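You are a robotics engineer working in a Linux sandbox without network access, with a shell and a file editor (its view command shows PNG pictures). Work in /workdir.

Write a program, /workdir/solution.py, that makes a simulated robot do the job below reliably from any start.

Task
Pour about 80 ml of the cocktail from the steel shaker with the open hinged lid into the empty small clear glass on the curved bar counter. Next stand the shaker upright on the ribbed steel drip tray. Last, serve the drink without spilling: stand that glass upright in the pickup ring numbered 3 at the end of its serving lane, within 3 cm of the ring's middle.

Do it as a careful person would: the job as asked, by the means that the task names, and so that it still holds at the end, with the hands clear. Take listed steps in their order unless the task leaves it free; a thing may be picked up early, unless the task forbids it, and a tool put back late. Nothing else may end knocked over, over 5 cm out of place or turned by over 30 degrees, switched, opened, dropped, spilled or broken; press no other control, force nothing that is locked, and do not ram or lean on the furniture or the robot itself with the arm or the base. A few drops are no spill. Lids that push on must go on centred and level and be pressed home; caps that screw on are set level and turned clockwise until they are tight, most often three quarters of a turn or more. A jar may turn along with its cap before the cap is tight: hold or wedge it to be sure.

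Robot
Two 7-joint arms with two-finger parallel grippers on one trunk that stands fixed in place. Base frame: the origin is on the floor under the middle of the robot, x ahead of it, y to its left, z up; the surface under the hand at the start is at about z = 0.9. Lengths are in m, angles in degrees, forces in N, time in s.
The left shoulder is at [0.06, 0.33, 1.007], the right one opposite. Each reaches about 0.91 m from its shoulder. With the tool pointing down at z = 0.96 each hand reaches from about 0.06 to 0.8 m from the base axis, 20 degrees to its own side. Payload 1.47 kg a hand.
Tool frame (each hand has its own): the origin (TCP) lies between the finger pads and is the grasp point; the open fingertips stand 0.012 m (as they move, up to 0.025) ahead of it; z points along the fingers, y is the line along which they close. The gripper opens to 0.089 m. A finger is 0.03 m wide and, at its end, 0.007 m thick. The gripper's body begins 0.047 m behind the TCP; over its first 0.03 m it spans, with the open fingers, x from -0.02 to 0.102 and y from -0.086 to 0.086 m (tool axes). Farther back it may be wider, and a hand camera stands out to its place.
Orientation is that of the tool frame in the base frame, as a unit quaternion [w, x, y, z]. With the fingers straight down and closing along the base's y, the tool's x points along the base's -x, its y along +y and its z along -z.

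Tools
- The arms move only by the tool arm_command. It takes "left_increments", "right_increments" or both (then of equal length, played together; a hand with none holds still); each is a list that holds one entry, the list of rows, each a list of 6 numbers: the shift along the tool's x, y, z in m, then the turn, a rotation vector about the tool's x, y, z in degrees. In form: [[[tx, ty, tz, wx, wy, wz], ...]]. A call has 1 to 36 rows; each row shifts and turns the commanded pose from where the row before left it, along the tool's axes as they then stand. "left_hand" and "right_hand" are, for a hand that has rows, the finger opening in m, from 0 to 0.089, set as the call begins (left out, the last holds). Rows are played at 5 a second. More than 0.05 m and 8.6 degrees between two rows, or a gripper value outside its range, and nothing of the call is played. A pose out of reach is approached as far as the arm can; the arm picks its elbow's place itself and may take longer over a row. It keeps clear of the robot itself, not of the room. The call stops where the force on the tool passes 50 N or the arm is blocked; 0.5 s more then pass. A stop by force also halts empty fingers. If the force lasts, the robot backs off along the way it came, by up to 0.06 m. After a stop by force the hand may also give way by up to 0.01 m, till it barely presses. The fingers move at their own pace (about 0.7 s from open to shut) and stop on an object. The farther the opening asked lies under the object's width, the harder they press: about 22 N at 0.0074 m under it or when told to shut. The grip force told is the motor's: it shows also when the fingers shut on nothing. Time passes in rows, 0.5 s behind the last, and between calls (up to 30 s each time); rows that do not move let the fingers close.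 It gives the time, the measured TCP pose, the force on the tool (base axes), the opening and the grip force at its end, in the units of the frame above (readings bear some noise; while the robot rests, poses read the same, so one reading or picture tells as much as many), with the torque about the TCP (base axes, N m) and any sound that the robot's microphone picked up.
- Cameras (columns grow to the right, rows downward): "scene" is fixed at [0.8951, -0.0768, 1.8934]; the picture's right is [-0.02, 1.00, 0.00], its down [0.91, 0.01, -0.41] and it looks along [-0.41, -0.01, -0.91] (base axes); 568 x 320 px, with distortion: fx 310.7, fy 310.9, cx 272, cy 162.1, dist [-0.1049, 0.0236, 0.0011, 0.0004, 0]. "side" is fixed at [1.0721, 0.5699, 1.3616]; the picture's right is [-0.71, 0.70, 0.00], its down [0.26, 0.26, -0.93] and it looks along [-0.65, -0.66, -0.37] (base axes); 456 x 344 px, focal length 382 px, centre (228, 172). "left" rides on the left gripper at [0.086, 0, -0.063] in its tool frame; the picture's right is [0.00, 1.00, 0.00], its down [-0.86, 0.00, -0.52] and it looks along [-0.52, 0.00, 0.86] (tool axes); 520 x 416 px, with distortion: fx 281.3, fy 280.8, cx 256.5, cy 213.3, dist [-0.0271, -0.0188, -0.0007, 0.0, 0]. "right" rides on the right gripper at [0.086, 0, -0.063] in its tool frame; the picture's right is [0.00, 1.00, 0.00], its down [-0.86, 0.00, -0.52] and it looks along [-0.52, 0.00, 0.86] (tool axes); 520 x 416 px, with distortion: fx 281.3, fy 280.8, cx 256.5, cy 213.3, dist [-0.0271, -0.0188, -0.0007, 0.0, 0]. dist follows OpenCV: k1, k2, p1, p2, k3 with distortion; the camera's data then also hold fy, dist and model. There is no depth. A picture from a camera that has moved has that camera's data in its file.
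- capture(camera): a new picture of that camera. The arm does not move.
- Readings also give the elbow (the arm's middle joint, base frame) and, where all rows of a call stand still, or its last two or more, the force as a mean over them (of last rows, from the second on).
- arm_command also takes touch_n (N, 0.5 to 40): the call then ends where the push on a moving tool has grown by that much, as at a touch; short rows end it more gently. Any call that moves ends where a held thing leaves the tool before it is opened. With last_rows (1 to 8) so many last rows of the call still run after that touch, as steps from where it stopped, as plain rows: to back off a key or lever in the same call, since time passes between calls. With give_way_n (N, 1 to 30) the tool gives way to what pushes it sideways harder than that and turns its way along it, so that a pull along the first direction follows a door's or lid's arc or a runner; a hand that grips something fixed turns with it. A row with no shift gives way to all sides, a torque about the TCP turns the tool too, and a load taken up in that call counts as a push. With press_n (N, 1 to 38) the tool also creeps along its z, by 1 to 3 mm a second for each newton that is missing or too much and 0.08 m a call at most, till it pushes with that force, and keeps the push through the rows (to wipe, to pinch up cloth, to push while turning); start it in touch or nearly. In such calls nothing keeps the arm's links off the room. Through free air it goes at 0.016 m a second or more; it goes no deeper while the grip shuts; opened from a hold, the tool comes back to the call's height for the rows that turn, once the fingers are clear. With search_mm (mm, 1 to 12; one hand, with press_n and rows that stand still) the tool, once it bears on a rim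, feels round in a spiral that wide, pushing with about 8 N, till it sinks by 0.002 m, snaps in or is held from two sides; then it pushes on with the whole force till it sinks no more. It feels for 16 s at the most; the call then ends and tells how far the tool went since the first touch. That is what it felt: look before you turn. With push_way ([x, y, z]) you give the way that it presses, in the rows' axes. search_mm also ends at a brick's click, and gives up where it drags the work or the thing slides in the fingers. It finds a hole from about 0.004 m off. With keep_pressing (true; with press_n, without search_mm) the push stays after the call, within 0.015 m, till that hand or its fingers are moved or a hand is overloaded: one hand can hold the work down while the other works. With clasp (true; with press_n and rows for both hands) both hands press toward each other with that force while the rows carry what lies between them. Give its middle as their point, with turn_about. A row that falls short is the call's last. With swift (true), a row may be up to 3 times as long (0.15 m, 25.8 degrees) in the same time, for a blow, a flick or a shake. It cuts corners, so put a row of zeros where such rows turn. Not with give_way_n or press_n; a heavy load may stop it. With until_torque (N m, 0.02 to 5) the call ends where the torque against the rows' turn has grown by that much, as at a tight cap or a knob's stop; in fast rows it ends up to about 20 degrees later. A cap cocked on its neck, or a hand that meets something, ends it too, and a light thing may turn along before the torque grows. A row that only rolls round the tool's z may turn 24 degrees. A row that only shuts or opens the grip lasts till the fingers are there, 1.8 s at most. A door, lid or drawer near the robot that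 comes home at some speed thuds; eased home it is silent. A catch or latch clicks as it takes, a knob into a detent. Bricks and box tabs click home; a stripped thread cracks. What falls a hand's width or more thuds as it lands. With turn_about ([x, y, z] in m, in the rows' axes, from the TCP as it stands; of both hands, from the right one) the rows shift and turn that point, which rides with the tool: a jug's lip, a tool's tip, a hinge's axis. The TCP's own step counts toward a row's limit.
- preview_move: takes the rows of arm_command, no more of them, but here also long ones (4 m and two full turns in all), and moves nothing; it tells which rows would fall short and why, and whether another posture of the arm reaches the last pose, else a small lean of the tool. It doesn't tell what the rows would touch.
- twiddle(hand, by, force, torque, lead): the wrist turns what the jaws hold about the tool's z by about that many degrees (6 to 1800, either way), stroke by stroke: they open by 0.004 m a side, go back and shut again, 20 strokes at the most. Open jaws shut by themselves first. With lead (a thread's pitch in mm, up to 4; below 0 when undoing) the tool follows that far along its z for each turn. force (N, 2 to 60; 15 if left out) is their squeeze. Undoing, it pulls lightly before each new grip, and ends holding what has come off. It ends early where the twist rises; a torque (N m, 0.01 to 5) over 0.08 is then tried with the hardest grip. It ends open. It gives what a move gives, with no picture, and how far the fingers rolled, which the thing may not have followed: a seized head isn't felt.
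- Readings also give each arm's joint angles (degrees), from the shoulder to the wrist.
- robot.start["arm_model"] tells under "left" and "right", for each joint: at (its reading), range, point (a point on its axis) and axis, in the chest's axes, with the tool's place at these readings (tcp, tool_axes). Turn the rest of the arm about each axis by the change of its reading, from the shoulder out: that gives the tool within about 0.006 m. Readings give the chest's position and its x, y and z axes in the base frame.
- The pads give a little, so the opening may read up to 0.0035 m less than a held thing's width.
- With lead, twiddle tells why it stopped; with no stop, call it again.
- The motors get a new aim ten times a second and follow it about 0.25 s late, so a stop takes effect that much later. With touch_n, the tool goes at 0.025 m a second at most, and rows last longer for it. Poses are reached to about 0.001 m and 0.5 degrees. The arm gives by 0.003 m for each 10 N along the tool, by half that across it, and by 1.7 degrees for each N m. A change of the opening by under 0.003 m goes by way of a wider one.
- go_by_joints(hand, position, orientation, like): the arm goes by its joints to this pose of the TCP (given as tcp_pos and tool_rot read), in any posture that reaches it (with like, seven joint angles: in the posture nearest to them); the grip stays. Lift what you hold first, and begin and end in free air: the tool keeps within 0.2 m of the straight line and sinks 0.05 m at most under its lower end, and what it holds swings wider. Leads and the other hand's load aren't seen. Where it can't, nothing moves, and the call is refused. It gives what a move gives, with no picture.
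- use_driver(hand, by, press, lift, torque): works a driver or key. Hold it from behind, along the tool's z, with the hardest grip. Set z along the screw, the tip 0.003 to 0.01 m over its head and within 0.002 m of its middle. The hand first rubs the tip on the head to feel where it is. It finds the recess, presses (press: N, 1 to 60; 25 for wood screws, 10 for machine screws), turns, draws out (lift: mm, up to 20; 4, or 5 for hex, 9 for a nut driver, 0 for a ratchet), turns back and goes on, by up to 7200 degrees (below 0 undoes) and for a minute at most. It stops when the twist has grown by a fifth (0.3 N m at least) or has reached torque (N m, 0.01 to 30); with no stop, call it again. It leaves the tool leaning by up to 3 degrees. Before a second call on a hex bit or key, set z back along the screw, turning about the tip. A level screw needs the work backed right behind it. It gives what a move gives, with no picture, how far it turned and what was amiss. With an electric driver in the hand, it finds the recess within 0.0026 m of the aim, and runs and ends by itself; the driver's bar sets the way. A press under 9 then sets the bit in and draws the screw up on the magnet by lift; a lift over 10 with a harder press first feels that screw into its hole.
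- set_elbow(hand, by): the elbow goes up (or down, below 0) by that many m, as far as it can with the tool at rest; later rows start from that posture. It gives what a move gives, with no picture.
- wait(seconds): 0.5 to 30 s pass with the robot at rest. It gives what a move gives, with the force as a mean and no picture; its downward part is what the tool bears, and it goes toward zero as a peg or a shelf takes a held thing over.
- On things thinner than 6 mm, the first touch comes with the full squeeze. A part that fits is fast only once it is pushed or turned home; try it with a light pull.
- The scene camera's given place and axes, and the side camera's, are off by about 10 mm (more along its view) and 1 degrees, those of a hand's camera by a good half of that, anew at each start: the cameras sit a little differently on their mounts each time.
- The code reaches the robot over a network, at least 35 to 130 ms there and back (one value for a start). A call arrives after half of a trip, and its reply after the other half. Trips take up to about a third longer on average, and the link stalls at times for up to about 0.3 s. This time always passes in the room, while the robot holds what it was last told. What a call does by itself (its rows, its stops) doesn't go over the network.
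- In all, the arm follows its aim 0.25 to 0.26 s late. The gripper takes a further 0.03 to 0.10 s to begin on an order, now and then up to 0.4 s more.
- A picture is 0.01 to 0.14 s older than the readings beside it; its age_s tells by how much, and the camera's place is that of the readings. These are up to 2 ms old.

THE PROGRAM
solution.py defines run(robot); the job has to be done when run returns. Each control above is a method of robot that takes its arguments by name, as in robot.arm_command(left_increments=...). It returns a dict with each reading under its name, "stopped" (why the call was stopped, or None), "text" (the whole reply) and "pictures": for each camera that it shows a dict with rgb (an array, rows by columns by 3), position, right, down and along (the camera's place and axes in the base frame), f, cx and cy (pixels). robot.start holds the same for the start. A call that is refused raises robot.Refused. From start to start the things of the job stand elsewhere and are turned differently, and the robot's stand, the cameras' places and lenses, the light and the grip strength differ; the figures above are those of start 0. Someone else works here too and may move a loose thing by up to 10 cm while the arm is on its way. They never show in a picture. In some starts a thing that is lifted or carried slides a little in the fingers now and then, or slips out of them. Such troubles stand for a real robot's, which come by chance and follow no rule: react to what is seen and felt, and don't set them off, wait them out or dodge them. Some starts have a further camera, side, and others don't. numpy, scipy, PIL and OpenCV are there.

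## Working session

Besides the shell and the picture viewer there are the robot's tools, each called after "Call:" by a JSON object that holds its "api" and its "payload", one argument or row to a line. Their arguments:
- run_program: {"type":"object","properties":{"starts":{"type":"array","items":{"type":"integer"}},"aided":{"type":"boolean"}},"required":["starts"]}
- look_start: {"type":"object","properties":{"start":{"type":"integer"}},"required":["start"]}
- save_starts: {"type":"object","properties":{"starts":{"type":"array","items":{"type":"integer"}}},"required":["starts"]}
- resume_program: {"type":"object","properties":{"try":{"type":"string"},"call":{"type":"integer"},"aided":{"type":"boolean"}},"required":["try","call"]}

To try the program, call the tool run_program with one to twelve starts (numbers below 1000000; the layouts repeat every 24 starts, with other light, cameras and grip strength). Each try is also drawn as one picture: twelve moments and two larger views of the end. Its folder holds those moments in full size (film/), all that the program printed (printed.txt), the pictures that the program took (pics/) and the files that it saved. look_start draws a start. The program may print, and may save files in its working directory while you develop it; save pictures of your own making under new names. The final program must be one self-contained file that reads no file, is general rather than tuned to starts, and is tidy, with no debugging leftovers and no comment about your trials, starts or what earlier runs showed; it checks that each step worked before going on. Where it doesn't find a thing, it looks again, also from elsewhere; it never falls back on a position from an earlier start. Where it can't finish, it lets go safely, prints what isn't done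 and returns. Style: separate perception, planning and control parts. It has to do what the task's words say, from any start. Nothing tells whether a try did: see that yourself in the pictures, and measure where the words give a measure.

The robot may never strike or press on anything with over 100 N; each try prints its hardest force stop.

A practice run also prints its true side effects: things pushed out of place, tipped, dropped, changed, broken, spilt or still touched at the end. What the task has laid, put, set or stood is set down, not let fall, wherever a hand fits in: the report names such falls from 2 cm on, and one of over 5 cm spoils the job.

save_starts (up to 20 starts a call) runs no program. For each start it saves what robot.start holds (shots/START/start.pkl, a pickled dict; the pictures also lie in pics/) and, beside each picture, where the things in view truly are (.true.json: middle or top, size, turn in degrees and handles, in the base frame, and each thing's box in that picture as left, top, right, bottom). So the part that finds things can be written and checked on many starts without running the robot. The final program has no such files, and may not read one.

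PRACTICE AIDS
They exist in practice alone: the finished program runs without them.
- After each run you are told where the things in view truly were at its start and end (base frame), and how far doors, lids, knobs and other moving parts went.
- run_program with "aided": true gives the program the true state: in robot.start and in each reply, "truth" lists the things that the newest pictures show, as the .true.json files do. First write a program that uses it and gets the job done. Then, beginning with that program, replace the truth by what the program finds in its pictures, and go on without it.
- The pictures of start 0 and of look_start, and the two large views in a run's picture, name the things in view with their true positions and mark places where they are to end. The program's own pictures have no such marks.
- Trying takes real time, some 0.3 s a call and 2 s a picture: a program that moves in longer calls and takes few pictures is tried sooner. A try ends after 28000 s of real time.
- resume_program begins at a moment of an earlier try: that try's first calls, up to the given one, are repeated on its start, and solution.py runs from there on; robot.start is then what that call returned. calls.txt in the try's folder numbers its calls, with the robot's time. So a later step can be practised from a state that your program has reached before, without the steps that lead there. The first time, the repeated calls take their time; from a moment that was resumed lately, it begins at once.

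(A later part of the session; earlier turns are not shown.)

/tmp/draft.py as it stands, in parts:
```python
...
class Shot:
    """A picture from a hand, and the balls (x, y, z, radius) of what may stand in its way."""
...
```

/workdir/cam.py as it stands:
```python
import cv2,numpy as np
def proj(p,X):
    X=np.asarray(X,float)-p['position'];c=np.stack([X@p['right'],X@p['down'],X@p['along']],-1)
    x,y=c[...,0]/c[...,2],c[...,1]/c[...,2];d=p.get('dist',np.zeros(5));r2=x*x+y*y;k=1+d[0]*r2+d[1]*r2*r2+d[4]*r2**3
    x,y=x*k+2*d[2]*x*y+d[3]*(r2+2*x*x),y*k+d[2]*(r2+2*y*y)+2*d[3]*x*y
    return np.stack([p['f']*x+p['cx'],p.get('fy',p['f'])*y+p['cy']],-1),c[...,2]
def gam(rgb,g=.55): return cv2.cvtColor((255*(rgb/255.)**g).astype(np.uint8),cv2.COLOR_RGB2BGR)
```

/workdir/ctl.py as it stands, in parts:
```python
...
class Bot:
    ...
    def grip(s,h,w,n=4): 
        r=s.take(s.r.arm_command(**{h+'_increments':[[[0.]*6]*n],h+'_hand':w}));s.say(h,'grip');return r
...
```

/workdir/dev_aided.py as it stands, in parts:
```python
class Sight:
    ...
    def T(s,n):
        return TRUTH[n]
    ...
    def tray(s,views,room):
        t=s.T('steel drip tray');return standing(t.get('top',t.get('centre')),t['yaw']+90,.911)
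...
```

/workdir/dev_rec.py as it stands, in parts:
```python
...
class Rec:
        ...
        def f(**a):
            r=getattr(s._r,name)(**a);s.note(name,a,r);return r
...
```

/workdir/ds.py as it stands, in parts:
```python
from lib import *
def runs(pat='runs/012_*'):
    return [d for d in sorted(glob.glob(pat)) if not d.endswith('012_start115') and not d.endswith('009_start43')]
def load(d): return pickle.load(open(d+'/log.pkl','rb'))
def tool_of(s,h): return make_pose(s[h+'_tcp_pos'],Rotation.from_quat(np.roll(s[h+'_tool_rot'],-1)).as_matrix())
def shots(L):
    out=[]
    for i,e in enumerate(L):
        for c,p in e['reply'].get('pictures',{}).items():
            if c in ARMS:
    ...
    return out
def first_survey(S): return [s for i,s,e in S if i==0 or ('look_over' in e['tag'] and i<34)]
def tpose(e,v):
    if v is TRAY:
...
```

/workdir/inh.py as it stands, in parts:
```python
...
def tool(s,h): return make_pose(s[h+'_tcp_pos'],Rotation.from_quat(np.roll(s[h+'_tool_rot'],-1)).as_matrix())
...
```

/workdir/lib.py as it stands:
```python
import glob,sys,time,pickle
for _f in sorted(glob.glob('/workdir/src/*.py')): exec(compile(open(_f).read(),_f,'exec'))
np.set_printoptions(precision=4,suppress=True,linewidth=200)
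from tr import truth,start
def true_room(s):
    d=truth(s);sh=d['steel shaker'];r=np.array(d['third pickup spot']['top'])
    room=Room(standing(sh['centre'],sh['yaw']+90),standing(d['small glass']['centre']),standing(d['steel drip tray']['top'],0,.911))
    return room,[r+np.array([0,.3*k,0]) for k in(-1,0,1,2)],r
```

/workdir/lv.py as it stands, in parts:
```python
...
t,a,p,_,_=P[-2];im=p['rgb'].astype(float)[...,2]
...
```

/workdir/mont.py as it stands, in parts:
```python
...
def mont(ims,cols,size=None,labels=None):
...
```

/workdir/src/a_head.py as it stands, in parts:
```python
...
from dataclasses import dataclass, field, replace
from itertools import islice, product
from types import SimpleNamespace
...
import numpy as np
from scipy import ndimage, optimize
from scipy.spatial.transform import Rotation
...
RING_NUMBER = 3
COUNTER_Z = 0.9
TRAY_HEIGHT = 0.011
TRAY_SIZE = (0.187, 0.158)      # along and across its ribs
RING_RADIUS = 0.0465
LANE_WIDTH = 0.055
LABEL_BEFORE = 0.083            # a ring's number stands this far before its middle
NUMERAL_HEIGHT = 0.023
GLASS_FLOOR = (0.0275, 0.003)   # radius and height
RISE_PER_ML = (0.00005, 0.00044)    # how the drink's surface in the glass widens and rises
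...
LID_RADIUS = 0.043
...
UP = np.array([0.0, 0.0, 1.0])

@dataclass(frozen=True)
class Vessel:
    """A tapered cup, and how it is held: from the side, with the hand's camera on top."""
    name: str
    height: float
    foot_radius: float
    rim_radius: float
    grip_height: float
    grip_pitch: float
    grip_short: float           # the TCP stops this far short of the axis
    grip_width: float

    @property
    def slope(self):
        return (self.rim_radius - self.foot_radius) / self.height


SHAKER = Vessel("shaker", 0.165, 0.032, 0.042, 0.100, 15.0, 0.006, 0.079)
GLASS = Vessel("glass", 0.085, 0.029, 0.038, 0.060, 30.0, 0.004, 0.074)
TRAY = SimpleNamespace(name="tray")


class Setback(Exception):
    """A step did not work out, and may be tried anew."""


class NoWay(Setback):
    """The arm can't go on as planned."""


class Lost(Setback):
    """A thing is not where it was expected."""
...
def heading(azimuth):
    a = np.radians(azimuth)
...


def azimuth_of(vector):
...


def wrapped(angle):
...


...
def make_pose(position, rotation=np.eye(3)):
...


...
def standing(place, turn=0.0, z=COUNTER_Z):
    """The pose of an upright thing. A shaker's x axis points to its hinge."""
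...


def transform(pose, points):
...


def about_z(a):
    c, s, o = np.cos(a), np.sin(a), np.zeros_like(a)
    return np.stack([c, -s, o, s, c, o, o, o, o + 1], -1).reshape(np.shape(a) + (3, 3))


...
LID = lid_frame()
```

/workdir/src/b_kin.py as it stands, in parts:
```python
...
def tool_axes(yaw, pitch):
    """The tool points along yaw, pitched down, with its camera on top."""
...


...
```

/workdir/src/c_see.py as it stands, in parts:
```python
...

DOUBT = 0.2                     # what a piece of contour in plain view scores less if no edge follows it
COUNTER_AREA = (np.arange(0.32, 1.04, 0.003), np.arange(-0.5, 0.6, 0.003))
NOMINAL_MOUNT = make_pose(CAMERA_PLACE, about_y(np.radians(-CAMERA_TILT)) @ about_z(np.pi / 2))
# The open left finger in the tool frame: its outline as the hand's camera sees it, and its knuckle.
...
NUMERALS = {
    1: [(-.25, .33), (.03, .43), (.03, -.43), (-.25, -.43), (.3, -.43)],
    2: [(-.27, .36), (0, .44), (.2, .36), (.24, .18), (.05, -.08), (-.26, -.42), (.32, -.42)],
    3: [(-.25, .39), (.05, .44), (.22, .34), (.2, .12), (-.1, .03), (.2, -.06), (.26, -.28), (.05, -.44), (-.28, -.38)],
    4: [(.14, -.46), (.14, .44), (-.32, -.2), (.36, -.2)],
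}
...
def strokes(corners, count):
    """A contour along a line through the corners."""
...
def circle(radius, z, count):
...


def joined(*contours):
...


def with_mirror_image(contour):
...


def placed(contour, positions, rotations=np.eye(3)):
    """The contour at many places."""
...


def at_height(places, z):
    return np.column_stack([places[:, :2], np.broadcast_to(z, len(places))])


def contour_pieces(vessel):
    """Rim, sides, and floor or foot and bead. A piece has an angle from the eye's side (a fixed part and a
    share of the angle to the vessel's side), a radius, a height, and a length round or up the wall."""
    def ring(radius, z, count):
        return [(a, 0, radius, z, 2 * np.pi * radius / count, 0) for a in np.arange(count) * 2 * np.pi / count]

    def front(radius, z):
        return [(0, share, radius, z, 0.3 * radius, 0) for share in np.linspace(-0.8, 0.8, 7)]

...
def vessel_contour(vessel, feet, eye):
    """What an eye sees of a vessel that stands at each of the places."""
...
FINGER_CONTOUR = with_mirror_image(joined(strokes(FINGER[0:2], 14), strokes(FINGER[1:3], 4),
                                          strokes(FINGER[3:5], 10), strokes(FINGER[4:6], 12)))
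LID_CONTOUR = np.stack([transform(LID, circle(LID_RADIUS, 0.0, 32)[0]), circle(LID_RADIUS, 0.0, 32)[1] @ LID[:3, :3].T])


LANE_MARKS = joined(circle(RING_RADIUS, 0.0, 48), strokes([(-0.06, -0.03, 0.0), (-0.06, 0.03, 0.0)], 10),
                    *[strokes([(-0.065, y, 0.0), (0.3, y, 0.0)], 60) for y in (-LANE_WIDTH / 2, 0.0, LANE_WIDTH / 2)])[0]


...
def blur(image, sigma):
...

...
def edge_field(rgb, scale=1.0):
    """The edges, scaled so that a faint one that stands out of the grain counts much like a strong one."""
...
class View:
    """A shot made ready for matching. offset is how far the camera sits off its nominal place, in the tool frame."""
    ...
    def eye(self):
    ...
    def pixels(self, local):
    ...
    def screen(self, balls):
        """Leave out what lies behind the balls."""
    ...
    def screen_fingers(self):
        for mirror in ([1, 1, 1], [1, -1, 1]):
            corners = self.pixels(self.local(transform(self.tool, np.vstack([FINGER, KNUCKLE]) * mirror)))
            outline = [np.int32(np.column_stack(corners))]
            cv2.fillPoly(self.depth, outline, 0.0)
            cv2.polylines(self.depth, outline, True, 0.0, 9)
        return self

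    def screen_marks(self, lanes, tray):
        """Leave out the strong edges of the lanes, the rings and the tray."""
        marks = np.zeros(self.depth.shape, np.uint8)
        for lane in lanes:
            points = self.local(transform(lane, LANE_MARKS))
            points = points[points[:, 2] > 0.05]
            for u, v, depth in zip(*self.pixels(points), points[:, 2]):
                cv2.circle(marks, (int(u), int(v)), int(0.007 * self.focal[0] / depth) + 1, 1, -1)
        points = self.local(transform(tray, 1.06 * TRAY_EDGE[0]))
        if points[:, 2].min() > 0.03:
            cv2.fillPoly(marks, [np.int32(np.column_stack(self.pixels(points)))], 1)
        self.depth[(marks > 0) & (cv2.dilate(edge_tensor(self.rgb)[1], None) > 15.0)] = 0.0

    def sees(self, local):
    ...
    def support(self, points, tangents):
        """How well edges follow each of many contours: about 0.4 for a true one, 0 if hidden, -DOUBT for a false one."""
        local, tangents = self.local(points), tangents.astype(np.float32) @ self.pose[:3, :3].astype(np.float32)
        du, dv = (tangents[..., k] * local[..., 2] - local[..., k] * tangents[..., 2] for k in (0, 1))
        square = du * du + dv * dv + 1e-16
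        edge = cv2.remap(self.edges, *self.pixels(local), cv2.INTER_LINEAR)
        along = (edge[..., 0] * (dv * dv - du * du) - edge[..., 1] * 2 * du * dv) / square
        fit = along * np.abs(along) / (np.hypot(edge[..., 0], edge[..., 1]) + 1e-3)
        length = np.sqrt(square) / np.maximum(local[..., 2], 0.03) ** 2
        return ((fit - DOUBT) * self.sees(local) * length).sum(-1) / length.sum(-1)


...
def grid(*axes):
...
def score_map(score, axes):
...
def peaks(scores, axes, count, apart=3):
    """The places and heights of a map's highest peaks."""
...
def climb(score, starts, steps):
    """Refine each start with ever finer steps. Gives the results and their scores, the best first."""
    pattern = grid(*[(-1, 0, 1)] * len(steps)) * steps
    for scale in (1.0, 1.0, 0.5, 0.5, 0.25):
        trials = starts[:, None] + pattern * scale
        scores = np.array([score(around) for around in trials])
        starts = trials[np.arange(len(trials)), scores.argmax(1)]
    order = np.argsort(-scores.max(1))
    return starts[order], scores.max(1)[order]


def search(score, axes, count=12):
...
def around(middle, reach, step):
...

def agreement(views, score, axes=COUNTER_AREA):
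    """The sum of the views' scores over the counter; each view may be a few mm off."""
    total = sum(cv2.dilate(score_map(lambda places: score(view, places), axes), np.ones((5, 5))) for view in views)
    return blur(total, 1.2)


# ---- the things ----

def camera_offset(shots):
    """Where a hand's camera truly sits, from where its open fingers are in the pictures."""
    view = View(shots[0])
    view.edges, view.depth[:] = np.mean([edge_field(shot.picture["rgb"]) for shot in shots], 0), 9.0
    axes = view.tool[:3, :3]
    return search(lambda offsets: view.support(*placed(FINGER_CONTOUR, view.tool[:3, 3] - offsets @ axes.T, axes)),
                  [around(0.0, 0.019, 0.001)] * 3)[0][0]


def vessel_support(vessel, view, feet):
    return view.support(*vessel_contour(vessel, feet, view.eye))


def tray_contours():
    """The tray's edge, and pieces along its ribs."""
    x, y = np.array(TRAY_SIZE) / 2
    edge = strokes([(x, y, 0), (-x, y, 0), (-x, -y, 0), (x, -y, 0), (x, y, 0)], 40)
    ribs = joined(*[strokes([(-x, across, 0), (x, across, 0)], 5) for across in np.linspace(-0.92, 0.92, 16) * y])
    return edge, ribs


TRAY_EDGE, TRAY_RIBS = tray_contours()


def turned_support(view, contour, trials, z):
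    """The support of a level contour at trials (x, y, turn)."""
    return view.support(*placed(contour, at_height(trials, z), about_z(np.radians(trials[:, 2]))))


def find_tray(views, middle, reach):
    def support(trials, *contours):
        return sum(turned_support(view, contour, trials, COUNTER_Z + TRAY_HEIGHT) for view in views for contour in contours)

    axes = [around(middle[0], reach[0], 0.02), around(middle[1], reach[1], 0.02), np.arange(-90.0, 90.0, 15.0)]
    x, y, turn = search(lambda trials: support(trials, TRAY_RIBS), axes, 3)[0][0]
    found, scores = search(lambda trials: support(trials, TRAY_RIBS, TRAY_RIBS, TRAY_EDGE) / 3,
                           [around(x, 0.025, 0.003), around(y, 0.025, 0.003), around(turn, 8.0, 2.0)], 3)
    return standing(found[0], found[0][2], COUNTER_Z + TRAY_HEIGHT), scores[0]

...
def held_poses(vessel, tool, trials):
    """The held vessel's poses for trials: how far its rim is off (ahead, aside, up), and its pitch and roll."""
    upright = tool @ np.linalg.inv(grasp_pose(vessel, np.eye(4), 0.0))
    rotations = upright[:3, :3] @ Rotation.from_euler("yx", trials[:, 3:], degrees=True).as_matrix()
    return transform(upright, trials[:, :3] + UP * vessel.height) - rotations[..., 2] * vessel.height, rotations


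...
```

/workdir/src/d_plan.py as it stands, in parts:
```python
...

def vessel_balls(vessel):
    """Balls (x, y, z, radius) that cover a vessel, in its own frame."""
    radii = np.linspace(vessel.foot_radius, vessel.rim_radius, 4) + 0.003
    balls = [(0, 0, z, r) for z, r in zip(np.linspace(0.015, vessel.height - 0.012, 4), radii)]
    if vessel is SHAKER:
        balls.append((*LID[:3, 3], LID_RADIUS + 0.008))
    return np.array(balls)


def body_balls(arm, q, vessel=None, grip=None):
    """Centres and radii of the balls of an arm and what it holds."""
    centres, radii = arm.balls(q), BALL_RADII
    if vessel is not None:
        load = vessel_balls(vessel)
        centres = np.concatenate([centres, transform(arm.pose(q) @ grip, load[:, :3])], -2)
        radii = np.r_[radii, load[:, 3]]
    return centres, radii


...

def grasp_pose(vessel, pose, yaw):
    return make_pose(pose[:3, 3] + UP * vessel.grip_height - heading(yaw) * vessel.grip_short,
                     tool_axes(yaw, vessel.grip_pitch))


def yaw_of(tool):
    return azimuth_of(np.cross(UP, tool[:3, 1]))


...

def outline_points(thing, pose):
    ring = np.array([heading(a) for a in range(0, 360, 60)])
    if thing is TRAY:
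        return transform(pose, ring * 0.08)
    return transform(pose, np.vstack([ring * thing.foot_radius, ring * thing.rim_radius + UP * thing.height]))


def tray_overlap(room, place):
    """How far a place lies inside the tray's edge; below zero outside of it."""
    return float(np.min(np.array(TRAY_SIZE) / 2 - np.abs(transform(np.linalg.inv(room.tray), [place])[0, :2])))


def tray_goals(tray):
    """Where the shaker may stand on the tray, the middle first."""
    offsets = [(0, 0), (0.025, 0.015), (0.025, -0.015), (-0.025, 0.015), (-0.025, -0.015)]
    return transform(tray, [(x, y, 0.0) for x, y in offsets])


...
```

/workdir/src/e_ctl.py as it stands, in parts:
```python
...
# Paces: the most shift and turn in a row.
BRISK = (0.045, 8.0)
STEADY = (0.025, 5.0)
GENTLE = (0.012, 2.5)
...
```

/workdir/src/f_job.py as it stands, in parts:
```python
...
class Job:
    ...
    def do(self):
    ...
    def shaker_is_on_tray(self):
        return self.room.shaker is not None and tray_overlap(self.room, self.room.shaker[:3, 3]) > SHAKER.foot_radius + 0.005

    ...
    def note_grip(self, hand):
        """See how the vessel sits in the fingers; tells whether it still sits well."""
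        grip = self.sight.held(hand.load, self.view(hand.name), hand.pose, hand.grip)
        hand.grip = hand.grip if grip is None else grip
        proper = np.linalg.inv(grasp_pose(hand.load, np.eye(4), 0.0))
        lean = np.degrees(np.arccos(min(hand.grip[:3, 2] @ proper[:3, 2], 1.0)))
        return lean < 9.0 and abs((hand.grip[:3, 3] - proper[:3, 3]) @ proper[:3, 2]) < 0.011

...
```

```bash
cd /workdir && python - <<'E'
p='src/c_see.py';s=open(p).read()
i=s.index('# ---- the things ----')
s=s[:i]+'''# ---- the things ----

def camera_offset(shots):
    """Where a hand's camera truly sits, from where its open fingers are in the pictures."""
    view = View(shots[0])
    view.edges, view.depth[:] = np.mean([edge_field(shot.picture["rgb"]) for shot in shots], 0), 9.0
    axes = view.tool[:3, :3]
    return search(lambda offsets: view.support(*placed(FINGER_CONTOUR, view.tool[:3, 3] - offsets @ axes.T, axes)),
                  [around(0.0, 0.019, 0.001)] * 3)[0][0]


def turned_support(view, contour, trials, z):
    """The support of a contour at trials (x, y, turn)."""
    return view.support(*placed(contour, at_height(trials, z), about_z(np.radians(trials[:, 2]))))


def vessel_support(vessel, room):
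    return lambda view, places: view.support(*vessel_contour(vessel, room.feet_at(places), view.eye))


def change_doubt(change, scale):
    """What a finding has to score more, to be believed, if it differs that much from what was known."""
    return CHANGE_DOUBT * (1 - np.exp(-0.5 * (change / scale) ** 2))


def find_tray(views, middle, reach):
    """The tray's pose and score: roughly by its ribs, then exactly by its edge as well."""
    def support(trials, *contours):
        return sum(turned_support(view, contour, trials, TRAY_Z) for view in views for contour in contours)

    axes = [around(middle[0], reach[0], 0.02), around(middle[1], reach[1], 0.02), np.arange(-90.0, 90.0, 15.0)]
    x, y, turn = search(lambda trials: support(trials, TRAY_RIBS), axes, 3)[0][0]
    found, scores = search(lambda trials: support(trials, TRAY_RIBS, TRAY_RIBS, TRAY_EDGE) / 3,
                           [around(x, 0.025, 0.003), around(y, 0.025, 0.003), around(turn, 8.0, 2.0)], 3)
    return standing(found[0], found[0][2], TRAY_Z), scores[0]


def find_vessel(views, vessel, room):
    """The pose, anywhere on the counter, on which the views agree best, and its score."""
    places, scores = peaks(agreement(views, vessel_support(vessel, room), COUNTER_AREA), COUNTER_AREA, 1)
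    return make_pose(room.feet_at(places)[0]), scores[0]


def find_vessel_again(view, vessel, room):
    """The pose and score of a vessel in one view, near where it stood."""
    old, support = getattr(room, vessel.name), vessel_support(vessel, room)
    step = 2.0 * np.linalg.norm(view.eye - old[:3, 3] - UP * vessel.height / 2) / view.focal[0]
    places, scores = search(
        lambda places: support(view, places) - change_doubt(np.linalg.norm(places - old[:2, 3], axis=1), 0.012),
        [around(middle, SEARCH_REACH, step) for middle in old[:2, 3]])
    return make_pose(room.feet_at(places)[0], old[:3, :3]), scores[0]


def find_lid(views, shaker, known):
    """The shaker's pose, turned to where its open lid is seen, and the score. known: its turn is known."""
    (x, y, z), turns = shaker[:3, 3], np.arange(-180.0, 180.0, 2.0)
    axes = (around(x, 0.005, 0.002), around(y, 0.005, 0.002), turns + azimuth_of(shaker[:, 0]))
    scores = sum(score_map(partial(turned_support, view, LID_CONTOUR, z=z), axes).max((0, 1)) for view in views)
    scores = scores - known * change_doubt(turns, 8.0)
    return standing((x, y), axes[2][scores.argmax()], z), scores.max()


def lane_sides(start, end):
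    return with_mirror_image(strokes([(start, LANE_WIDTH / 2, 0.0), (end, LANE_WIDTH / 2, 0.0)], 12))


def find_lanes(views):
    """The poses of the serving lanes, with x along them, from right to left."""
    def support(view, trials):
        return turned_support(view, lane_sides(-0.1, 0.2), np.insert(trials, 0, LANES_X, 1), COUNTER_Z)

    axes = (np.arange(-0.6, 0.75, 0.003), np.arange(-40.0, 40.0, 1.0))
    found, scores = peaks(agreement(views, support, axes), axes, 6, (101, 161))
    return [standing((LANES_X, y), turn) for y, turn in sorted(map(tuple, found[scores > LEAST_SUM]))]


def find_ring(views, lane):
    """The pose and score of the ring in which a lane ends."""
    parts = ((circle(RING_RADIUS, 0.0, 32), 1.0), (lane_sides(-0.04, 0.04), 0.5), (lane_sides(-0.15, -0.07), -0.5))

    def support(view, places):
        feet = transform(lane, at_height(places, 0.0))
        return sum(weight * view.support(*placed(contour, feet, lane[:3, :3])) for contour, weight in parts)

    axes = (np.arange(-0.35, 0.15, 0.003), around(0.0, 0.016, 0.003))
    places, scores = peaks(agreement(views, support, axes), axes, 1)
    return lane @ standing(places[0], z=0.0), scores[0]


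def numeral_image(number):
    image = np.full((240, 240), 255, np.uint8)
    cv2.polylines(image, [np.int32(120 + np.array(NUMERALS[number]) * [184, -184])], False, 0, 30)
    return blur(cv2.resize(image, (30, 30), interpolation=cv2.INTER_AREA).astype(np.float32), 1.2)


def read_number(views, ring):
    """The number on the label before a ring; None if no view shows it clearly."""
    steps = np.arange(21.5, -22, -1) * NUMERAL_HEIGHT / 23
    patch = transform(ring, at_height(grid(steps - LABEL_BEFORE, steps), 0.0)).reshape(44, 44, 3)
    votes = np.zeros(len(NUMERALS))
    for view in views:
        local = view.local(patch)
        if view.sees(local).mean() > 0.95:
            label = cv2.remap(view.rgb.mean(2, dtype=np.float32), *view.pixels(local), cv2.INTER_CUBIC)
            likeness = np.array([cv2.matchTemplate(label, numeral_image(number), cv2.TM_CCOEFF_NORMED).max()
                                 for number in NUMERALS])
            votes += (likeness - likeness.mean()) * (likeness.max() > 0.8)
    return list(NUMERALS)[votes.argmax()] if votes.max() > 0.12 else None


def index_of(number, numbers):
    """Which ring bears the number: as read or, with its label hidden, as its two neighbours tell."""
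    for k, row in enumerate(zip([None] + numbers, numbers, numbers[1:] + [None])):
        if row[1] == number and numbers.count(number) == 1 or row[1] is None and set(row[::2]) == {number - 1, number + 1}:
            return k
    return None


def held_poses(vessel, tool, trials):
    """The held vessel's feet and axes for trials: how far its rim is off (ahead, aside, up), its pitch and roll."""
    upright = tool @ np.linalg.inv(vessel.grasp_pose(np.eye(4), 0.0))
    rotations = upright[:3, :3] @ Rotation.from_euler("yx", trials[:, 3:], degrees=True).as_matrix()
    return transform(upright, trials[:, :3] + UP * vessel.height) - rotations[..., 2] * vessel.height, rotations


def find_held(coarse, fine, vessel, drink_ml):
    """A held vessel's pose in the tool frame, and its score: by its rim, and the glass's floor or drink."""
    contour = circle(vessel.rim_radius, vessel.height, 40)
    if vessel is GLASS:
        contour = joined(contour, circle(*np.array(GLASS_FLOOR) + drink_ml * np.array(RISE_PER_ML), 20))

    def support(view):
        return lambda trials: (view.support(*placed(contour, *held_poses(vessel, view.tool, trials)))
                               - 0.005 * np.minimum(np.hypot(*trials[:, 3:].T), 5.0))

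    axes = [around(0.0, 0.03, 0.002), around(0.0, 0.007, 0.002), np.arange(-0.044, 0.009, 0.002),
            around(0.0, 30.0, 5.0), np.zeros(1)]
    starts = peaks(score_map(support(coarse), axes), axes, 8)[0]
    starts = climb(support(coarse), starts, [0.001, 0.001, 0.001, 2.0, 2.0])[0]
    found, scores = climb(support(fine), starts, [0.0005, 0.0005, 0.0005, 1.0, 1.0])
    feet, rotations = held_poses(vessel, fine.tool, found[:1])
    return np.linalg.inv(fine.tool) @ make_pose(feet[0], rotations[0]), scores[0]


def believed(finding, least):
    return finding[0] if finding[1] > least else None


class Sight:
    """Finds the things in the hands' shots. It keeps what stays as it is: the cameras' places and the rings."""

    def __init__(self):
        self.offsets, self.rings, self.ring = {}, [], None

    def view(self, shot, room, thing):
        """The view of a shot, without what would hide the thing or look like it."""
        view = View(shot, self.offsets[shot.hand])
        view.screen_fingers()
        if thing is not SHAKER and room.shaker is not None:
            view.screen(SHAKER.balls_at(room.shaker))
        if thing is GLASS and room.tray is not None:
            view.screen_marks(self.rings, room.tray)
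        return view

    def survey(self, shots):
        """The room as the shots show it; what they don't show is None."""
        if self.ring is None:
            self.offsets = {hand: camera_offset([shot for shot in shots if shot.hand == hand])
                            for hand in {shot.hand for shot in shots}}
        views = [self.view(shot, Room(), TRAY) for shot in shots]
        room = Room(tray=believed(find_tray(views, np.mean(COUNTER_BOUNDS, 1), np.ptp(COUNTER_BOUNDS, axis=1) / 2), LEAST_SUM))
        shaker = believed(find_vessel(views, SHAKER, room), LEAST_SUM)
        if shaker is not None:
            room = room.having(SHAKER, believed(find_lid(views, shaker, known=False), LEAST_LID))
        if self.ring is None:
            self.note_rings([self.view(shot, room, TRAY) for shot in shots])
        glass = believed(find_vessel([self.view(shot, room, GLASS) for shot in shots], GLASS, room), LEAST_SUM)
        return room.having(GLASS, glass)

    def note_rings(self, views):
        found = [find_ring(views, lane) for lane in find_lanes(views)]
        self.rings = [ring for ring, _ in found]
        k = index_of(RING_NUMBER, [read_number(views, ring) for ring in self.rings])
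        self.ring = None if k is None else believed(found[k], LEAST_RING)

    def find(self, thing, shot, room, least):
        """A thing's pose, near where it stood; None if it isn't seen there."""
        view = self.view(shot, room, thing)
        if thing is TRAY:
            return believed(find_tray([view], room.tray[:2, 3], (SEARCH_REACH, SEARCH_REACH)), CLEAR_SCORE)
        pose = believed(find_vessel_again(view, thing, room), least)
        if thing is SHAKER and pose is not None:
            turned, score = find_lid([view], pose, known=True)
            return turned if score > LEAST_LID else pose
        return pose

    def shows_place(self, thing, shot, room):
        """Whether the shot has a free view of where a thing stood."""
        view = self.view(shot, room, thing if thing is SHAKER else TRAY)
        return view.sees(view.local(outline_points(thing, getattr(room, thing.name))[None])).mean() > 0.7

    def held(self, vessel, shot, grip, drink_ml):
        """A held vessel's pose in the tool frame; its turn about its own axis is taken from the known grip."""
        coarse, fine = (View(shot, self.offsets[shot.hand], scale) for scale in (3.0, 1.0))
        seen = believed(find_held(coarse, fine, vessel, drink_ml), CLEAR_SCORE)
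        return grip if seen is None else seen @ standing((0, 0), azimuth_of((np.linalg.inv(seen) @ grip)[:, 0]), 0.0)
'''
s=s.replace('''DOUBT = 0.2                     # what a piece of contour in plain view scores less if no edge follows it
COUNTER_AREA = (np.arange(0.32, 1.04, 0.003), np.arange(-0.5, 0.6, 0.003))
''','''# A contour's score in one view is about 0.4 if edges follow it, 0 if it is hidden, and -DOUBT if none do.
DOUBT = 0.2
CHANGE_DOUBT = 0.17
FAINT_SCORE = 0.03
CLEAR_SCORE = 0.15
LEAST_LID = 0.2
LEAST_SUM = 0.6                 # over the views of a survey
LEAST_RING = 1.0
SEARCH_REACH = 0.14             # a thing is sought this far round where it stood
COUNTER_BOUNDS = ((0.32, 1.04), (-0.5, 0.6))
COUNTER_AREA = [np.arange(*bounds, 0.003) for bounds in COUNTER_BOUNDS]
LANES_X = 0.95                  # all lanes cross this line
''')
s=s.replace('''LID_CONTOUR = np.stack([transform(LID, circle(LID_RADIUS, 0.0, 32)[0]), circle(LID_RADIUS, 0.0, 32)[1] @ LID[:3, :3].T])


LANE_MARKS = joined(circle(RING_RADIUS, 0.0, 48), strokes([(-0.06, -0.03, 0.0), (-0.06, 0.03, 0.0)], 10),
                    *[strokes([(-0.065, y, 0.0), (0.3, y, 0.0)], 60) for y in (-LANE_WIDTH / 2, 0.0, LANE_WIDTH / 2)])[0]
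''','''LID_CONTOUR = circle(LID_RADIUS, 0.0, 32) @ LID[:3, :3].T + [[LID[:3, 3]], [np.zeros(3)]]
LANE_MARKS = joined(circle(RING_RADIUS, 0.0, 48), strokes([(-0.06, -0.03, 0.0), (-0.06, 0.03, 0.0)], 10),
                    *[strokes([(-0.065, y, 0.0), (0.3, y, 0.0)], 60) for y in np.array([-0.5, 0, 0.5]) * LANE_WIDTH])
TRAY_EDGE = strokes(np.array([(1, 1, 0), (-1, 1, 0), (-1, -1, 0), (1, -1, 0), (1, 1, 0)]) * TRAY_CORNER, 40)
TRAY_RIBS = joined(*[strokes(np.array([(-1, y, 0), (1, y, 0)]) * TRAY_CORNER, 5) for y in np.linspace(-0.92, 0.92, 16)])
''')
s=s.replace("transform(lane, LANE_MARKS)","transform(ring, LANE_MARKS[0])").replace("def screen_marks(self, lanes, tray)","def screen_marks(self, rings, tray)").replace("for lane in lanes:\n            points","for ring in rings:\n            points")
s=s.replace("            cv2.polylines(self.depth, outline, True, 0.0, 9)\n        return self\n","            cv2.polylines(self.depth, outline, True, 0.0, 9)\n")
s=s.replace('"""How well edges follow each of many contours: about 0.4 for a true one, 0 if hidden, -DOUBT for a false one."""','"""The scores of many contours: how well edges follow them."""')
s=s.replace("def agreement(views, score, axes=COUNTER_AREA):","def agreement(views, score, axes):").replace("score_map(lambda places: score(view, places), axes)","score_map(partial(score, view), axes)").replace("The sum of the views' scores over the counter;","The sum of the views' score maps;")
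s=s.replace("[score(around) for around in trials]","[score(nearby) for nearby in trials]")
open(p,'w').write(s)

p='src/a_head.py';s=open(p).read()
s=s.replace("from itertools","from functools import partial\nfrom itertools").replace("import ndimage, optimize","import ndimage")
s=s.replace("TRAY_SIZE = (0.187, 0.158)      # along and across its ribs","TRAY_Z = COUNTER_Z + TRAY_HEIGHT\nTRAY_CORNER = np.array([0.0935, 0.079, 0.0])    # from its middle, with x along its ribs")
s=s.replace('''        return (self.rim_radius - self.foot_radius) / self.height
''','''        return (self.rim_radius - self.foot_radius) / self.height

    @property
    def balls(self):
        """Balls (x, y, z, radius) that cover it, in its own frame."""
        radii = np.linspace(self.foot_radius, self.rim_radius, 4) + 0.003
        balls = [(0, 0, z, r) for z, r in zip(np.linspace(0.015, self.height - 0.012, 4), radii)]
        return np.array(balls + [(*LID[:3, 3], LID_RADIUS + 0.008)] * (self is SHAKER))

    def balls_at(self, pose):
        return np.column_stack([transform(pose, self.balls[:, :3]), self.balls[:, 3]])

    def grasp_pose(self, pose, yaw):
        """The pose of the tool that holds it, pointing along yaw."""
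        return make_pose(pose[:3, 3] + UP * self.grip_height - heading(yaw) * self.grip_short,
                         tool_axes(yaw, self.grip_pitch))
''')
s=s.replace('''class Setback(''','''@dataclass(frozen=True)
class Room:
    """The poses of the things, and what else the arms have to keep clear of. A thing in a hand is None here."""
    shaker: np.ndarray = None
    glass: np.ndarray = None
    tray: np.ndarray = None
    other_arm: np.ndarray = None    # balls (x, y, z, radius) of the other arm and its load
    unseen_z: float = COUNTER_Z     # up to this height the counter may bear things not yet seen

    def without(self, thing):
        return replace(self, **{thing.name: None})

    def having(self, thing, pose):
        return replace(self, **{thing.name: pose})

    def tray_overlap(self, places):
        """How far places lie inside the tray's edge; below zero outside of it."""
        local = (places[..., :2] - self.tray[:2, 3]) @ self.tray[:2, :2]
        return np.min(TRAY_CORNER[:2] - np.abs(local), -1)

    def feet_at(self, places):
        """Where things stand at these places: on the tray or on the counter."""
        return at_height(places, COUNTER_Z + TRAY_HEIGHT * (self.tray is not None and self.tray_overlap(places) > 0))


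class Setback(''',1)
s=s.replace('''def about_z(a):''','''def at_height(places, z):
    return np.column_stack([places[:, :2], np.broadcast_to(z, len(places))])


def outline_points(thing, pose):
    ring = np.array([heading(a) for a in range(0, 360, 60)])
    if thing is TRAY:
        return transform(pose, ring * 0.08)
    return transform(pose, np.vstack([ring * thing.foot_radius, ring * thing.rim_radius + UP * thing.height]))


def about_z(a):''',1)
open(p,'w').write(s)
p='src/c_see.py';s=open(p).read()
s=s.replace('''def at_height(places, z):
    return np.column_stack([places[:, :2], np.broadcast_to(z, len(places))])


''','');open(p,'w').write(s)

import re
p='src/d_plan.py';s=open(p).read()
def cut(s,a,b):
    i=s.index(a);j=s.index(b,i+1);return s[:i]+s[j:]
s=cut(s,'@dataclass(frozen=True)\nclass Room','@dataclass(frozen=True)\nclass Route')
s=cut(s,'def vessel_balls','def body_balls');s=cut(s,'def grasp_pose','def yaw_of');s=cut(s,'def outline_points','def tray_goals')
s=s.replace("vessel_balls(vessel)","vessel.balls").replace("grasp_pose(vessel, ","vessel.grasp_pose(").replace("tray_overlap(room, ","room.tray_overlap(")
open(p,'w').write(s)
p='src/f_job.py';s=open(p).read()
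s=s.replace("grasp_pose(vessel, ","vessel.grasp_pose(").replace("grasp_pose(hand.load, ","hand.load.grasp_pose(").replace("tray_overlap(self.room, ","self.room.tray_overlap(")
open(p,'w').write(s)
p='src/e_ctl.py';s=open(p).read()
s=s.replace("BRISK = (0.045, 8.0)\n","");open(p,'w').write(s)
E
cat > s1.py <<'E'
from ds import *
import lib
SC=[]
_b=believed
def bel(f,least): SC.append(round(float(f[1]),2));return _b(f,least)
lib.believed=bel
_r=read_number
def rn(v,r): n=_r(v,r);SC.append('#%s'%n);return n
lib.read_number=rn
out={}
for d in (runs(sys.argv[2])+(runs('runs/009*') if len(sys.argv)>3 else []))[int(sys.argv[1])::2]:
    L=load(d);S=shots(L);F=first_survey(S);e=S[len(F)-1][2];t=time.time();SC.clear();z=Sight();room=z.survey(F);o=d[-3:]
    for v in(TRAY,SHAKER,GLASS):
        P=getattr(room,v.name);T=tpose(e,v);o+=' %s %s'%(v.name[0],None if P is None else ((P-T)[:2,3]*1000).round())
        if v is SHAKER and P is not None: o+='%.0f'%wrapped(azimuth_of(P[:,0])-azimuth_of(T[:,0]))
    o+=' r %s'%(None if z.ring is None else (transform(np.linalg.inv(z.ring),[e['truth']['third pickup spot']['top']])[0,:2]*1000).round())
    print(o,*SC,'t%.0f'%(time.time()-t),flush=True);pickle.dump((z.offsets,z.rings,z.ring),open(d+'/sight.pkl','wb'))
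E
export OMP_NUM_THREADS=1; python s1.py 0 'runs/012_*' 9 > o0.txt 2>&1 & python s1.py 1 'runs/012_*' 9 > o1.txt 2>&1; wait; cat o0.txt o1.txt
```

```text
100 t [2. 4.] s [1. 0.]-1 g [ 3. -2.] r [-13.   1.] 1.99 2.32 3.58 #4 #None #2 #1 3.31 1.18 t24
103 t [2. 0.] s [ 1. -1.]3 g [-1. -3.] r [-14.   1.] 1.8 1.87 1.96 #4 #3 #2 #None 6.49 0.71 t25
107 t [-3.  2.] s [-1. -2.]0 g [-2. -2.] r [-13.   0.] 2.44 1.94 2.35 #4 #3 #2 #None 6.64 2.24 t24
117 t [-4. 10.] s [-3. -1.]0 g [-9. -5.] r [-8.  3.] 1.84 1.66 1.75 #4 #3 #2 #None 5.0 1.31 t26
t97 t [0. 2.] s [0. 0.]2 g [3. 2.] r [-13.  -1.] 2.57 1.52 1.46 #4 #3 #2 #1 6.81 3.09 t25
t99 t [3. 4.] s [-1.  1.]0 g [1. 0.] r [-16.  -2.] 1.65 2.03 3.23 #4 #3 #2 #None 6.08 1.86 t30
t53 t [-2. -2.] s [1. 0.]-1 g [0. 0.] r [-13.   0.] 1.5 1.35 1.37 #4 #3 #2 #None 6.26 2.32 t35
102 t [ 1. -3.] s [ 2. -1.]0 g [ 3. -1.] r [-9.  3.] 2.61 0.89 0.34 #4 #3 #None 3.41 2.26 t24
104 t [-2.  1.] s [-3. -3.]-5 g [ 1. -2.] r [-14.  -0.] 3.22 1.41 1.21 #None #None #3 #2 5.64 1.56 t25
108 t [0. 3.] s [-2.  1.]0 g [1. 4.] r [-13.  -3.] 2.79 2.12 1.61 #4 #3 #2 #None 4.38 1.32 t22
t96 t [-0.  1.] s [ 3. -1.]-1 g [-1.  3.] r [-13.  -1.] 2.18 1.84 1.06 #4 #3 #2 7.19 2.41 t27
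t98 t [3. 1.] s [1. 0.]-0 g [0. 2.] r [-13.  -1.] 2.62 1.09 0.7 #4 #3 #2 7.66 2.88 t23
t48 t [-1.  3.] s [ 0. -1.]-1 g [2. 0.] r [-13.  -1.] 2.36 1.49 1.14 #4 #3 #2 6.87 2.45 t29
t56 t [-1. -3.] s [ 3. -3.]-1 g [ 1. -5.] r [-14.   3.] 3.69 1.57 1.56 #None #3 #2 5.92 1.63 t35
```

```bash
cd /workdir && cat lv.py | head -30; grep -h "gauge\|Done" runs/012_start100/printed.txt; cat > h3.py <<'E'
from ds import *;from cam import gam;from mont import *
H=[h for h in pickle.load(open('held.pkl','rb')) if h['n']=='glass' and h['i']>110];ims=[]
for h in H[::2]:
    s=Shot(*h['shot']);c,f=View(s,h['off'],3.),View(s,h['off']);G,sc=find_held(c,f,GLASS,80);P=f.tool@G
    Z=np.arange(0,.05,.0005);sh=grid(*[around(0.,.0031,.0005)]*2)
    prof=np.array([f.support(*placed(circle(.0275+(z-.003)*.1136,z,60),P[:3,3]+at_height(sh,0.),P[:3,:3])).max() for z in Z])
    p,sc=peaks(prof,[Z],3,7)
    print(h['d'][-3:],[l.split()[1] for l in open(h['d']+'/printed.txt') if l.startswith('Done')],' '.join('%.1f(%.2f)'%(a[0]*1000,b) for a,b in zip(p,sc)))
E
OMP_NUM_THREADS=1 python h3.py
```

```text
import pickle
from lib import *
from cam import *;from mont import *
L=pickle.load(open('runs/011_start48/log.pkl','rb'))
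P=[(e['state']['time_s'],e['tilt'],e['reply']['pictures']['left'],e['truth']['steel shaker'],e['state']) for e in L if 'tilt' in e]
def circ(c,z,r,a): return np.c_[c[0]+r*np.cos(a),c[1]+r*np.sin(a),.9+z+0*a]
def score(p,im,c,z,r,a):
    f=lambda rr:ndimage.map_coordinates(im,proj(p,circ(c,z,rr,a))[0].T[::-1],order=1)
    return np.mean(f(r+.0014)-f(r-.0014))
t,a,p,_,_=P[-2];im=p['rgb'].astype(float)[...,2]
far=np.radians(-90+np.linspace(-100,100,41));near=np.radians(90+np.linspace(-90,90,41))
f=lambda x:-(score(p,im,x[:2],x[2],x[3],far)+score(p,im,x[:2],x[4],x[3]-.106*(x[2]-x[4]),near))
r=optimize.differential_evolution(f,[(.671,.691),(.05,.07),(.02,.06),(.026,.035),(.0079,.008)],seed=0,tol=1e-4);x=r.x;print(x,r.fun)
rin=lambda z:x[3]+.106*(z-x[2])
V=lambda z:1e6*np.pi/3*(z-.008)*(rin(z)**2+rin(z)*rin(.008)+rin(.008)**2)
for t,a,p,s,st in P[12:]:
    im=p['rgb'].astype(float)[...,2];zs=np.arange(.006,.05,.0001);sc=[score(p,im,x[:2],z,rin(z),far[8:-8]) for z in zs];z=zs[np.argmax(sc)]
    R=Rotation.from_quat(np.roll(st['right_tool_rot'],-1)).as_matrix()
    print('%.1f %.1f z %.1f V %.1f  tool %.2f'%(t-150,a,z*1e3,V(z),np.degrees(np.arccos((R@[.966,-.0065,-.2586])[2]))),s['tilt'],s['foot_top_z'])
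  gauge w0 358: expected 42, weighed 43 -> 43
  gauge w0 358: expected 62, weighed 65 -> 64
  gauge w0 358: expected 80, weighed 87 -> 83
Done: 83 ml served.
100 ['83'] 40.5(0.89) 12.0(0.52) 35.5(0.43)
102 ['91'] 40.5(0.82) 36.0(0.57) 1.5(0.38)
103 ['81'] 36.5(0.94) 22.0(0.40) 43.0(0.33)
104 ['79'] 34.5(0.91) 13.0(0.50) 11.0(0.50)
107 ['79'] 37.5(0.87) 12.5(0.48) 19.5(0.46)
108 ['79'] 13.0(0.72) 37.5(0.63) 34.0(0.48)
117 ['87'] 38.0(0.97) 12.5(0.54) 20.0(0.44)
t96 ['86'] 41.0(0.72) 12.5(0.58) 34.5(0.45)
t97 ['82'] 36.5(0.99) 12.0(0.67) 21.5(0.45)
t98 ['82'] 35.5(0.95) 12.0(0.61) 20.5(0.50)
t99 ['82'] 37.5(0.95) 12.0(0.55) 14.5(0.52)
t48 ['75'] 34.0(0.97) 11.5(0.63) 18.5(0.51)
t53 ['81'] 12.0(0.69) 37.0(0.68) 39.0(0.68)
t56 ['91'] 44.5(0.51) 20.5(0.18) 3.5(0.09)
```

```bash
cd /workdir
cat > h4.py <<'E'
from ds import *;from cam import gam;from mont import *
ims=[];lab=[]
for d in runs():
    L=load(d);S=shots(L);z=Sight();z.offsets,z.rings,z.ring=pickle.load(open(d+'/sight.pkl','rb'))
    k=[k for k,(i,s,e) in enumerate(S) if e['tag'].endswith('pour>tip')][-1]
    w0=[x for x in S[:k] if 'watch' in x[2]['tag']][-1];e=w0[2]
    room=Room(None,tpose(e,GLASS),tpose(e,TRAY));v0=z.view(w0[1],room,GLASS);P,sc0=find_vessel_again(v0,GLASS,room)
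    f=z.view(S[k][1],room,TRAY);Z=np.arange(0.02,.055,.0005)
    prof=np.array([f.support(*placed(circle(.0275+(z-.003)*.1136,z,60),P[None,:3,3])).max() for z in Z])
    p,sc=peaks(prof,[Z],3,7)
    print(d[-3:],'%.2f'%sc0,((P-room.glass)[:2,3]*1000).round(),'dist %.2f'%np.linalg.norm(f.eye-P[:3,3]),' '.join('%.1f(%.2f)'%(a[0]*1000,b) for a,b in zip(p,sc)))
    u,v=f.pixels(f.local(P[:3,3]+UP*.045));u,v=int(u),int(v);im=cv2.resize(np.pad(gam(f.rgb),((70,70),(70,70),(0,0)))[v:v+140,u:u+140],None,fx=2.6,fy=2.6,interpolation=cv2.INTER_CUBIC)
    for c in(circle(.038,.085,16),circle(*GLASS_FLOOR,12),circle(.0275+(p[0,0]-.003)*.1136,p[0,0],12)):
        for a,b in zip(*f.pixels(f.local(transform(P,c[0])))): cv2.circle(im,(int((a-u+70.5)*2.6),int((b-v+70.5)*2.6)),1,(0,0,255),-1)
    ims.append(im);lab.append(d[-3:])
cv2.imwrite('v/a.png',mont(ims,4,labels=lab))
E
OMP_NUM_THREADS=1 python h4.py
```

```text
100 0.16 [0. 5.] dist 0.48 41.0(0.21) 20.0(0.06)
102 0.38 [ 1. -1.] dist 0.60 38.5(0.00) 38.0(0.00) 37.5(0.00)
103 0.08 [ 0. -6.] dist 0.59 35.5(0.15) 20.0(0.00) 53.5(-0.11)
104 0.17 [ 1. -0.] dist 0.60 37.5(0.48) 20.0(0.05)
107 0.31 [-1. -2.] dist 0.37 36.5(0.56) 20.0(0.06) 26.5(0.04)
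108 0.24 [-1. -1.] dist 0.36 38.5(0.25) 20.0(0.14) 25.5(0.07)
117 0.23 [ 2. -6.] dist 0.46 40.5(0.52) 20.0(0.09) 28.0(0.03)
t96 0.48 [1. 2.] dist 0.37 39.5(0.58) 25.0(0.11) 20.0(0.05)
t97 0.41 [ 1. -2.] dist 0.60 37.0(0.51) 20.0(-0.01)
t98 0.33 [ 0. -2.] dist 0.48 36.0(0.50) 20.0(0.06)
t99 0.36 [0. 3.] dist 0.46 37.5(0.46) 20.0(-0.02) 25.5(-0.06)
```

View /workdir/v/a.png

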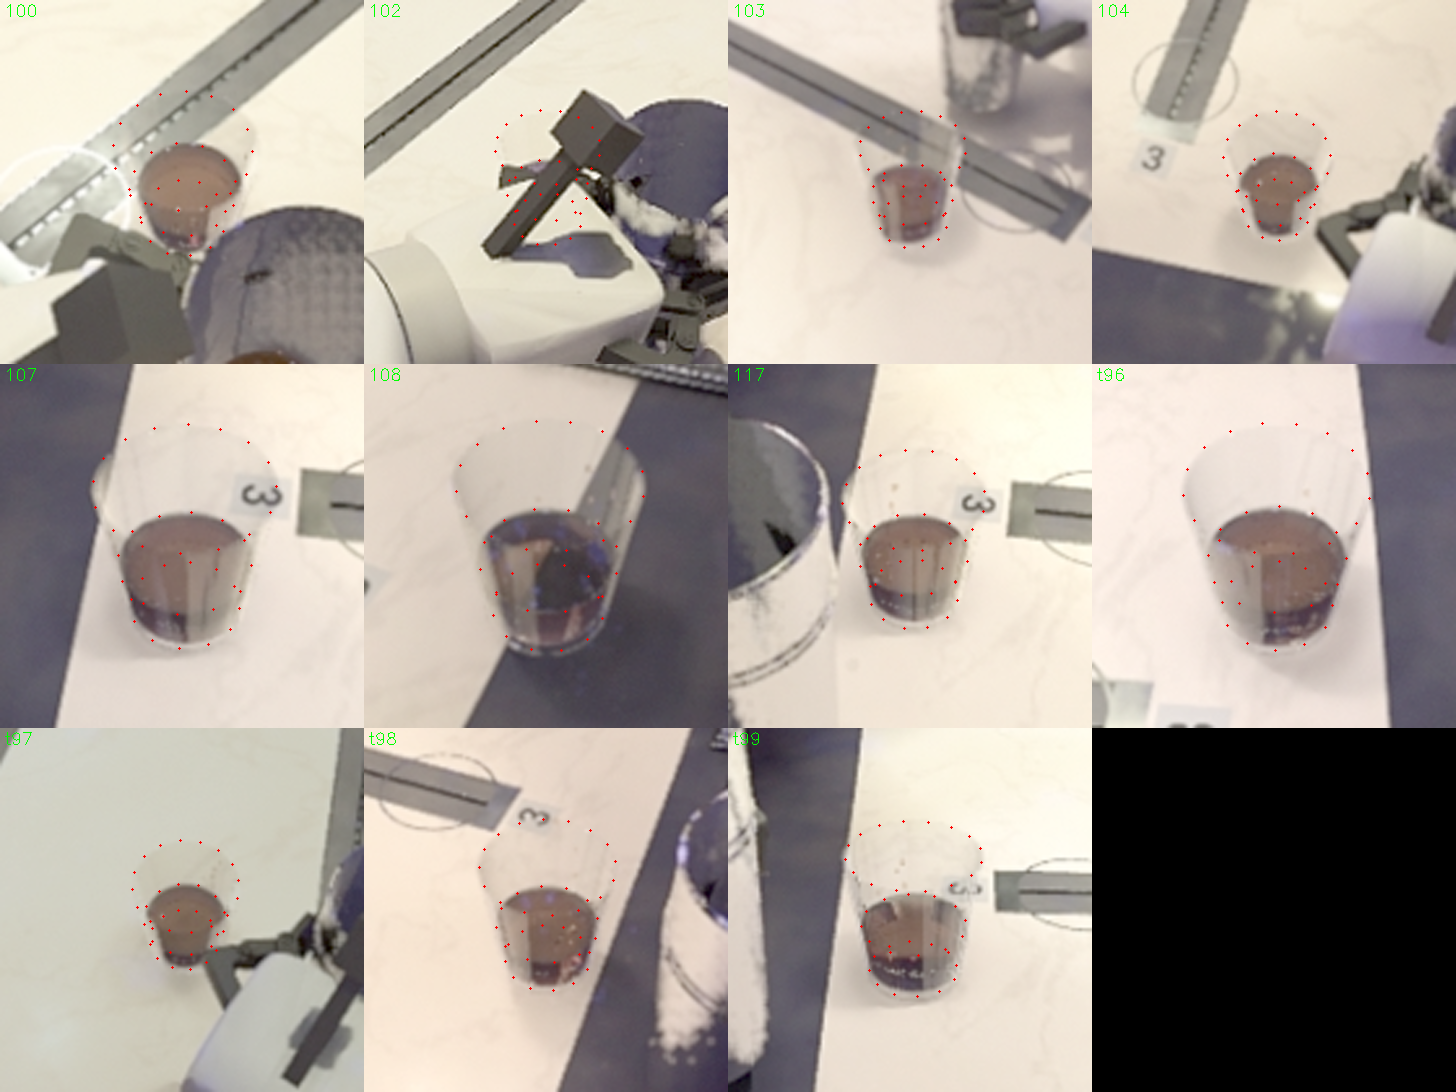

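```bash
cd /workdir && for d in runs/012_*; do echo -n "${d: -3} "; grep -h gauge $d/printed.txt | sed 's/  gauge w0//; s/expected/e/; s/weighed/w/' | tr '\n' '|'; echo; done
```

```text
100  358: e 42, w 43 -> 43| 358: e 62, w 65 -> 64| 358: e 80, w 87 -> 83|
102  359: e 42, w 48 -> 48| 359: e 64, w 57 -> 60| 359: e 80, w 101 -> 91|
103  364: e 42, w 34 -> 35| 364: e 58, w 73 -> 68| 364: e 80, w 82 -> 81|
104  364: e 42, w 46 -> 45| 364: e 63, w 63 -> 63| 364: e 80, w 78 -> 79|
107  362: e 42, w 33 -> 34| 362: e 58, w 65 -> 63| 362: e 80, w 77 -> 79|
108  363: e 42, w 32 -> 33| 363: e 58, w 70 -> 67| 363: e 80, w 78 -> 79|
115 
117  360: e 42, w 41 -> 41| 360: e 61, w 61 -> 61| 360: e 80, w 94 -> 87|
t96  363: e 42, w 20 -> 21| 363: e 52, w 44 -> 46| 363: e 64, w 66 -> 65| 363: e 80, w 93 -> 86|
t97  362: e 42, w 32 -> 33| 362: e 58, w 77 -> 72| 361: e 80, w 84 -> 82|
t98  365: e 42, w 22 -> 24| 365: e 53, w 60 -> 58| 365: e 80, w 84 -> 82|
t99  361: e 42, w 35 -> 36| 360: e 59, w 73 -> 69| 360: e 80, w 84 -> 82|
```

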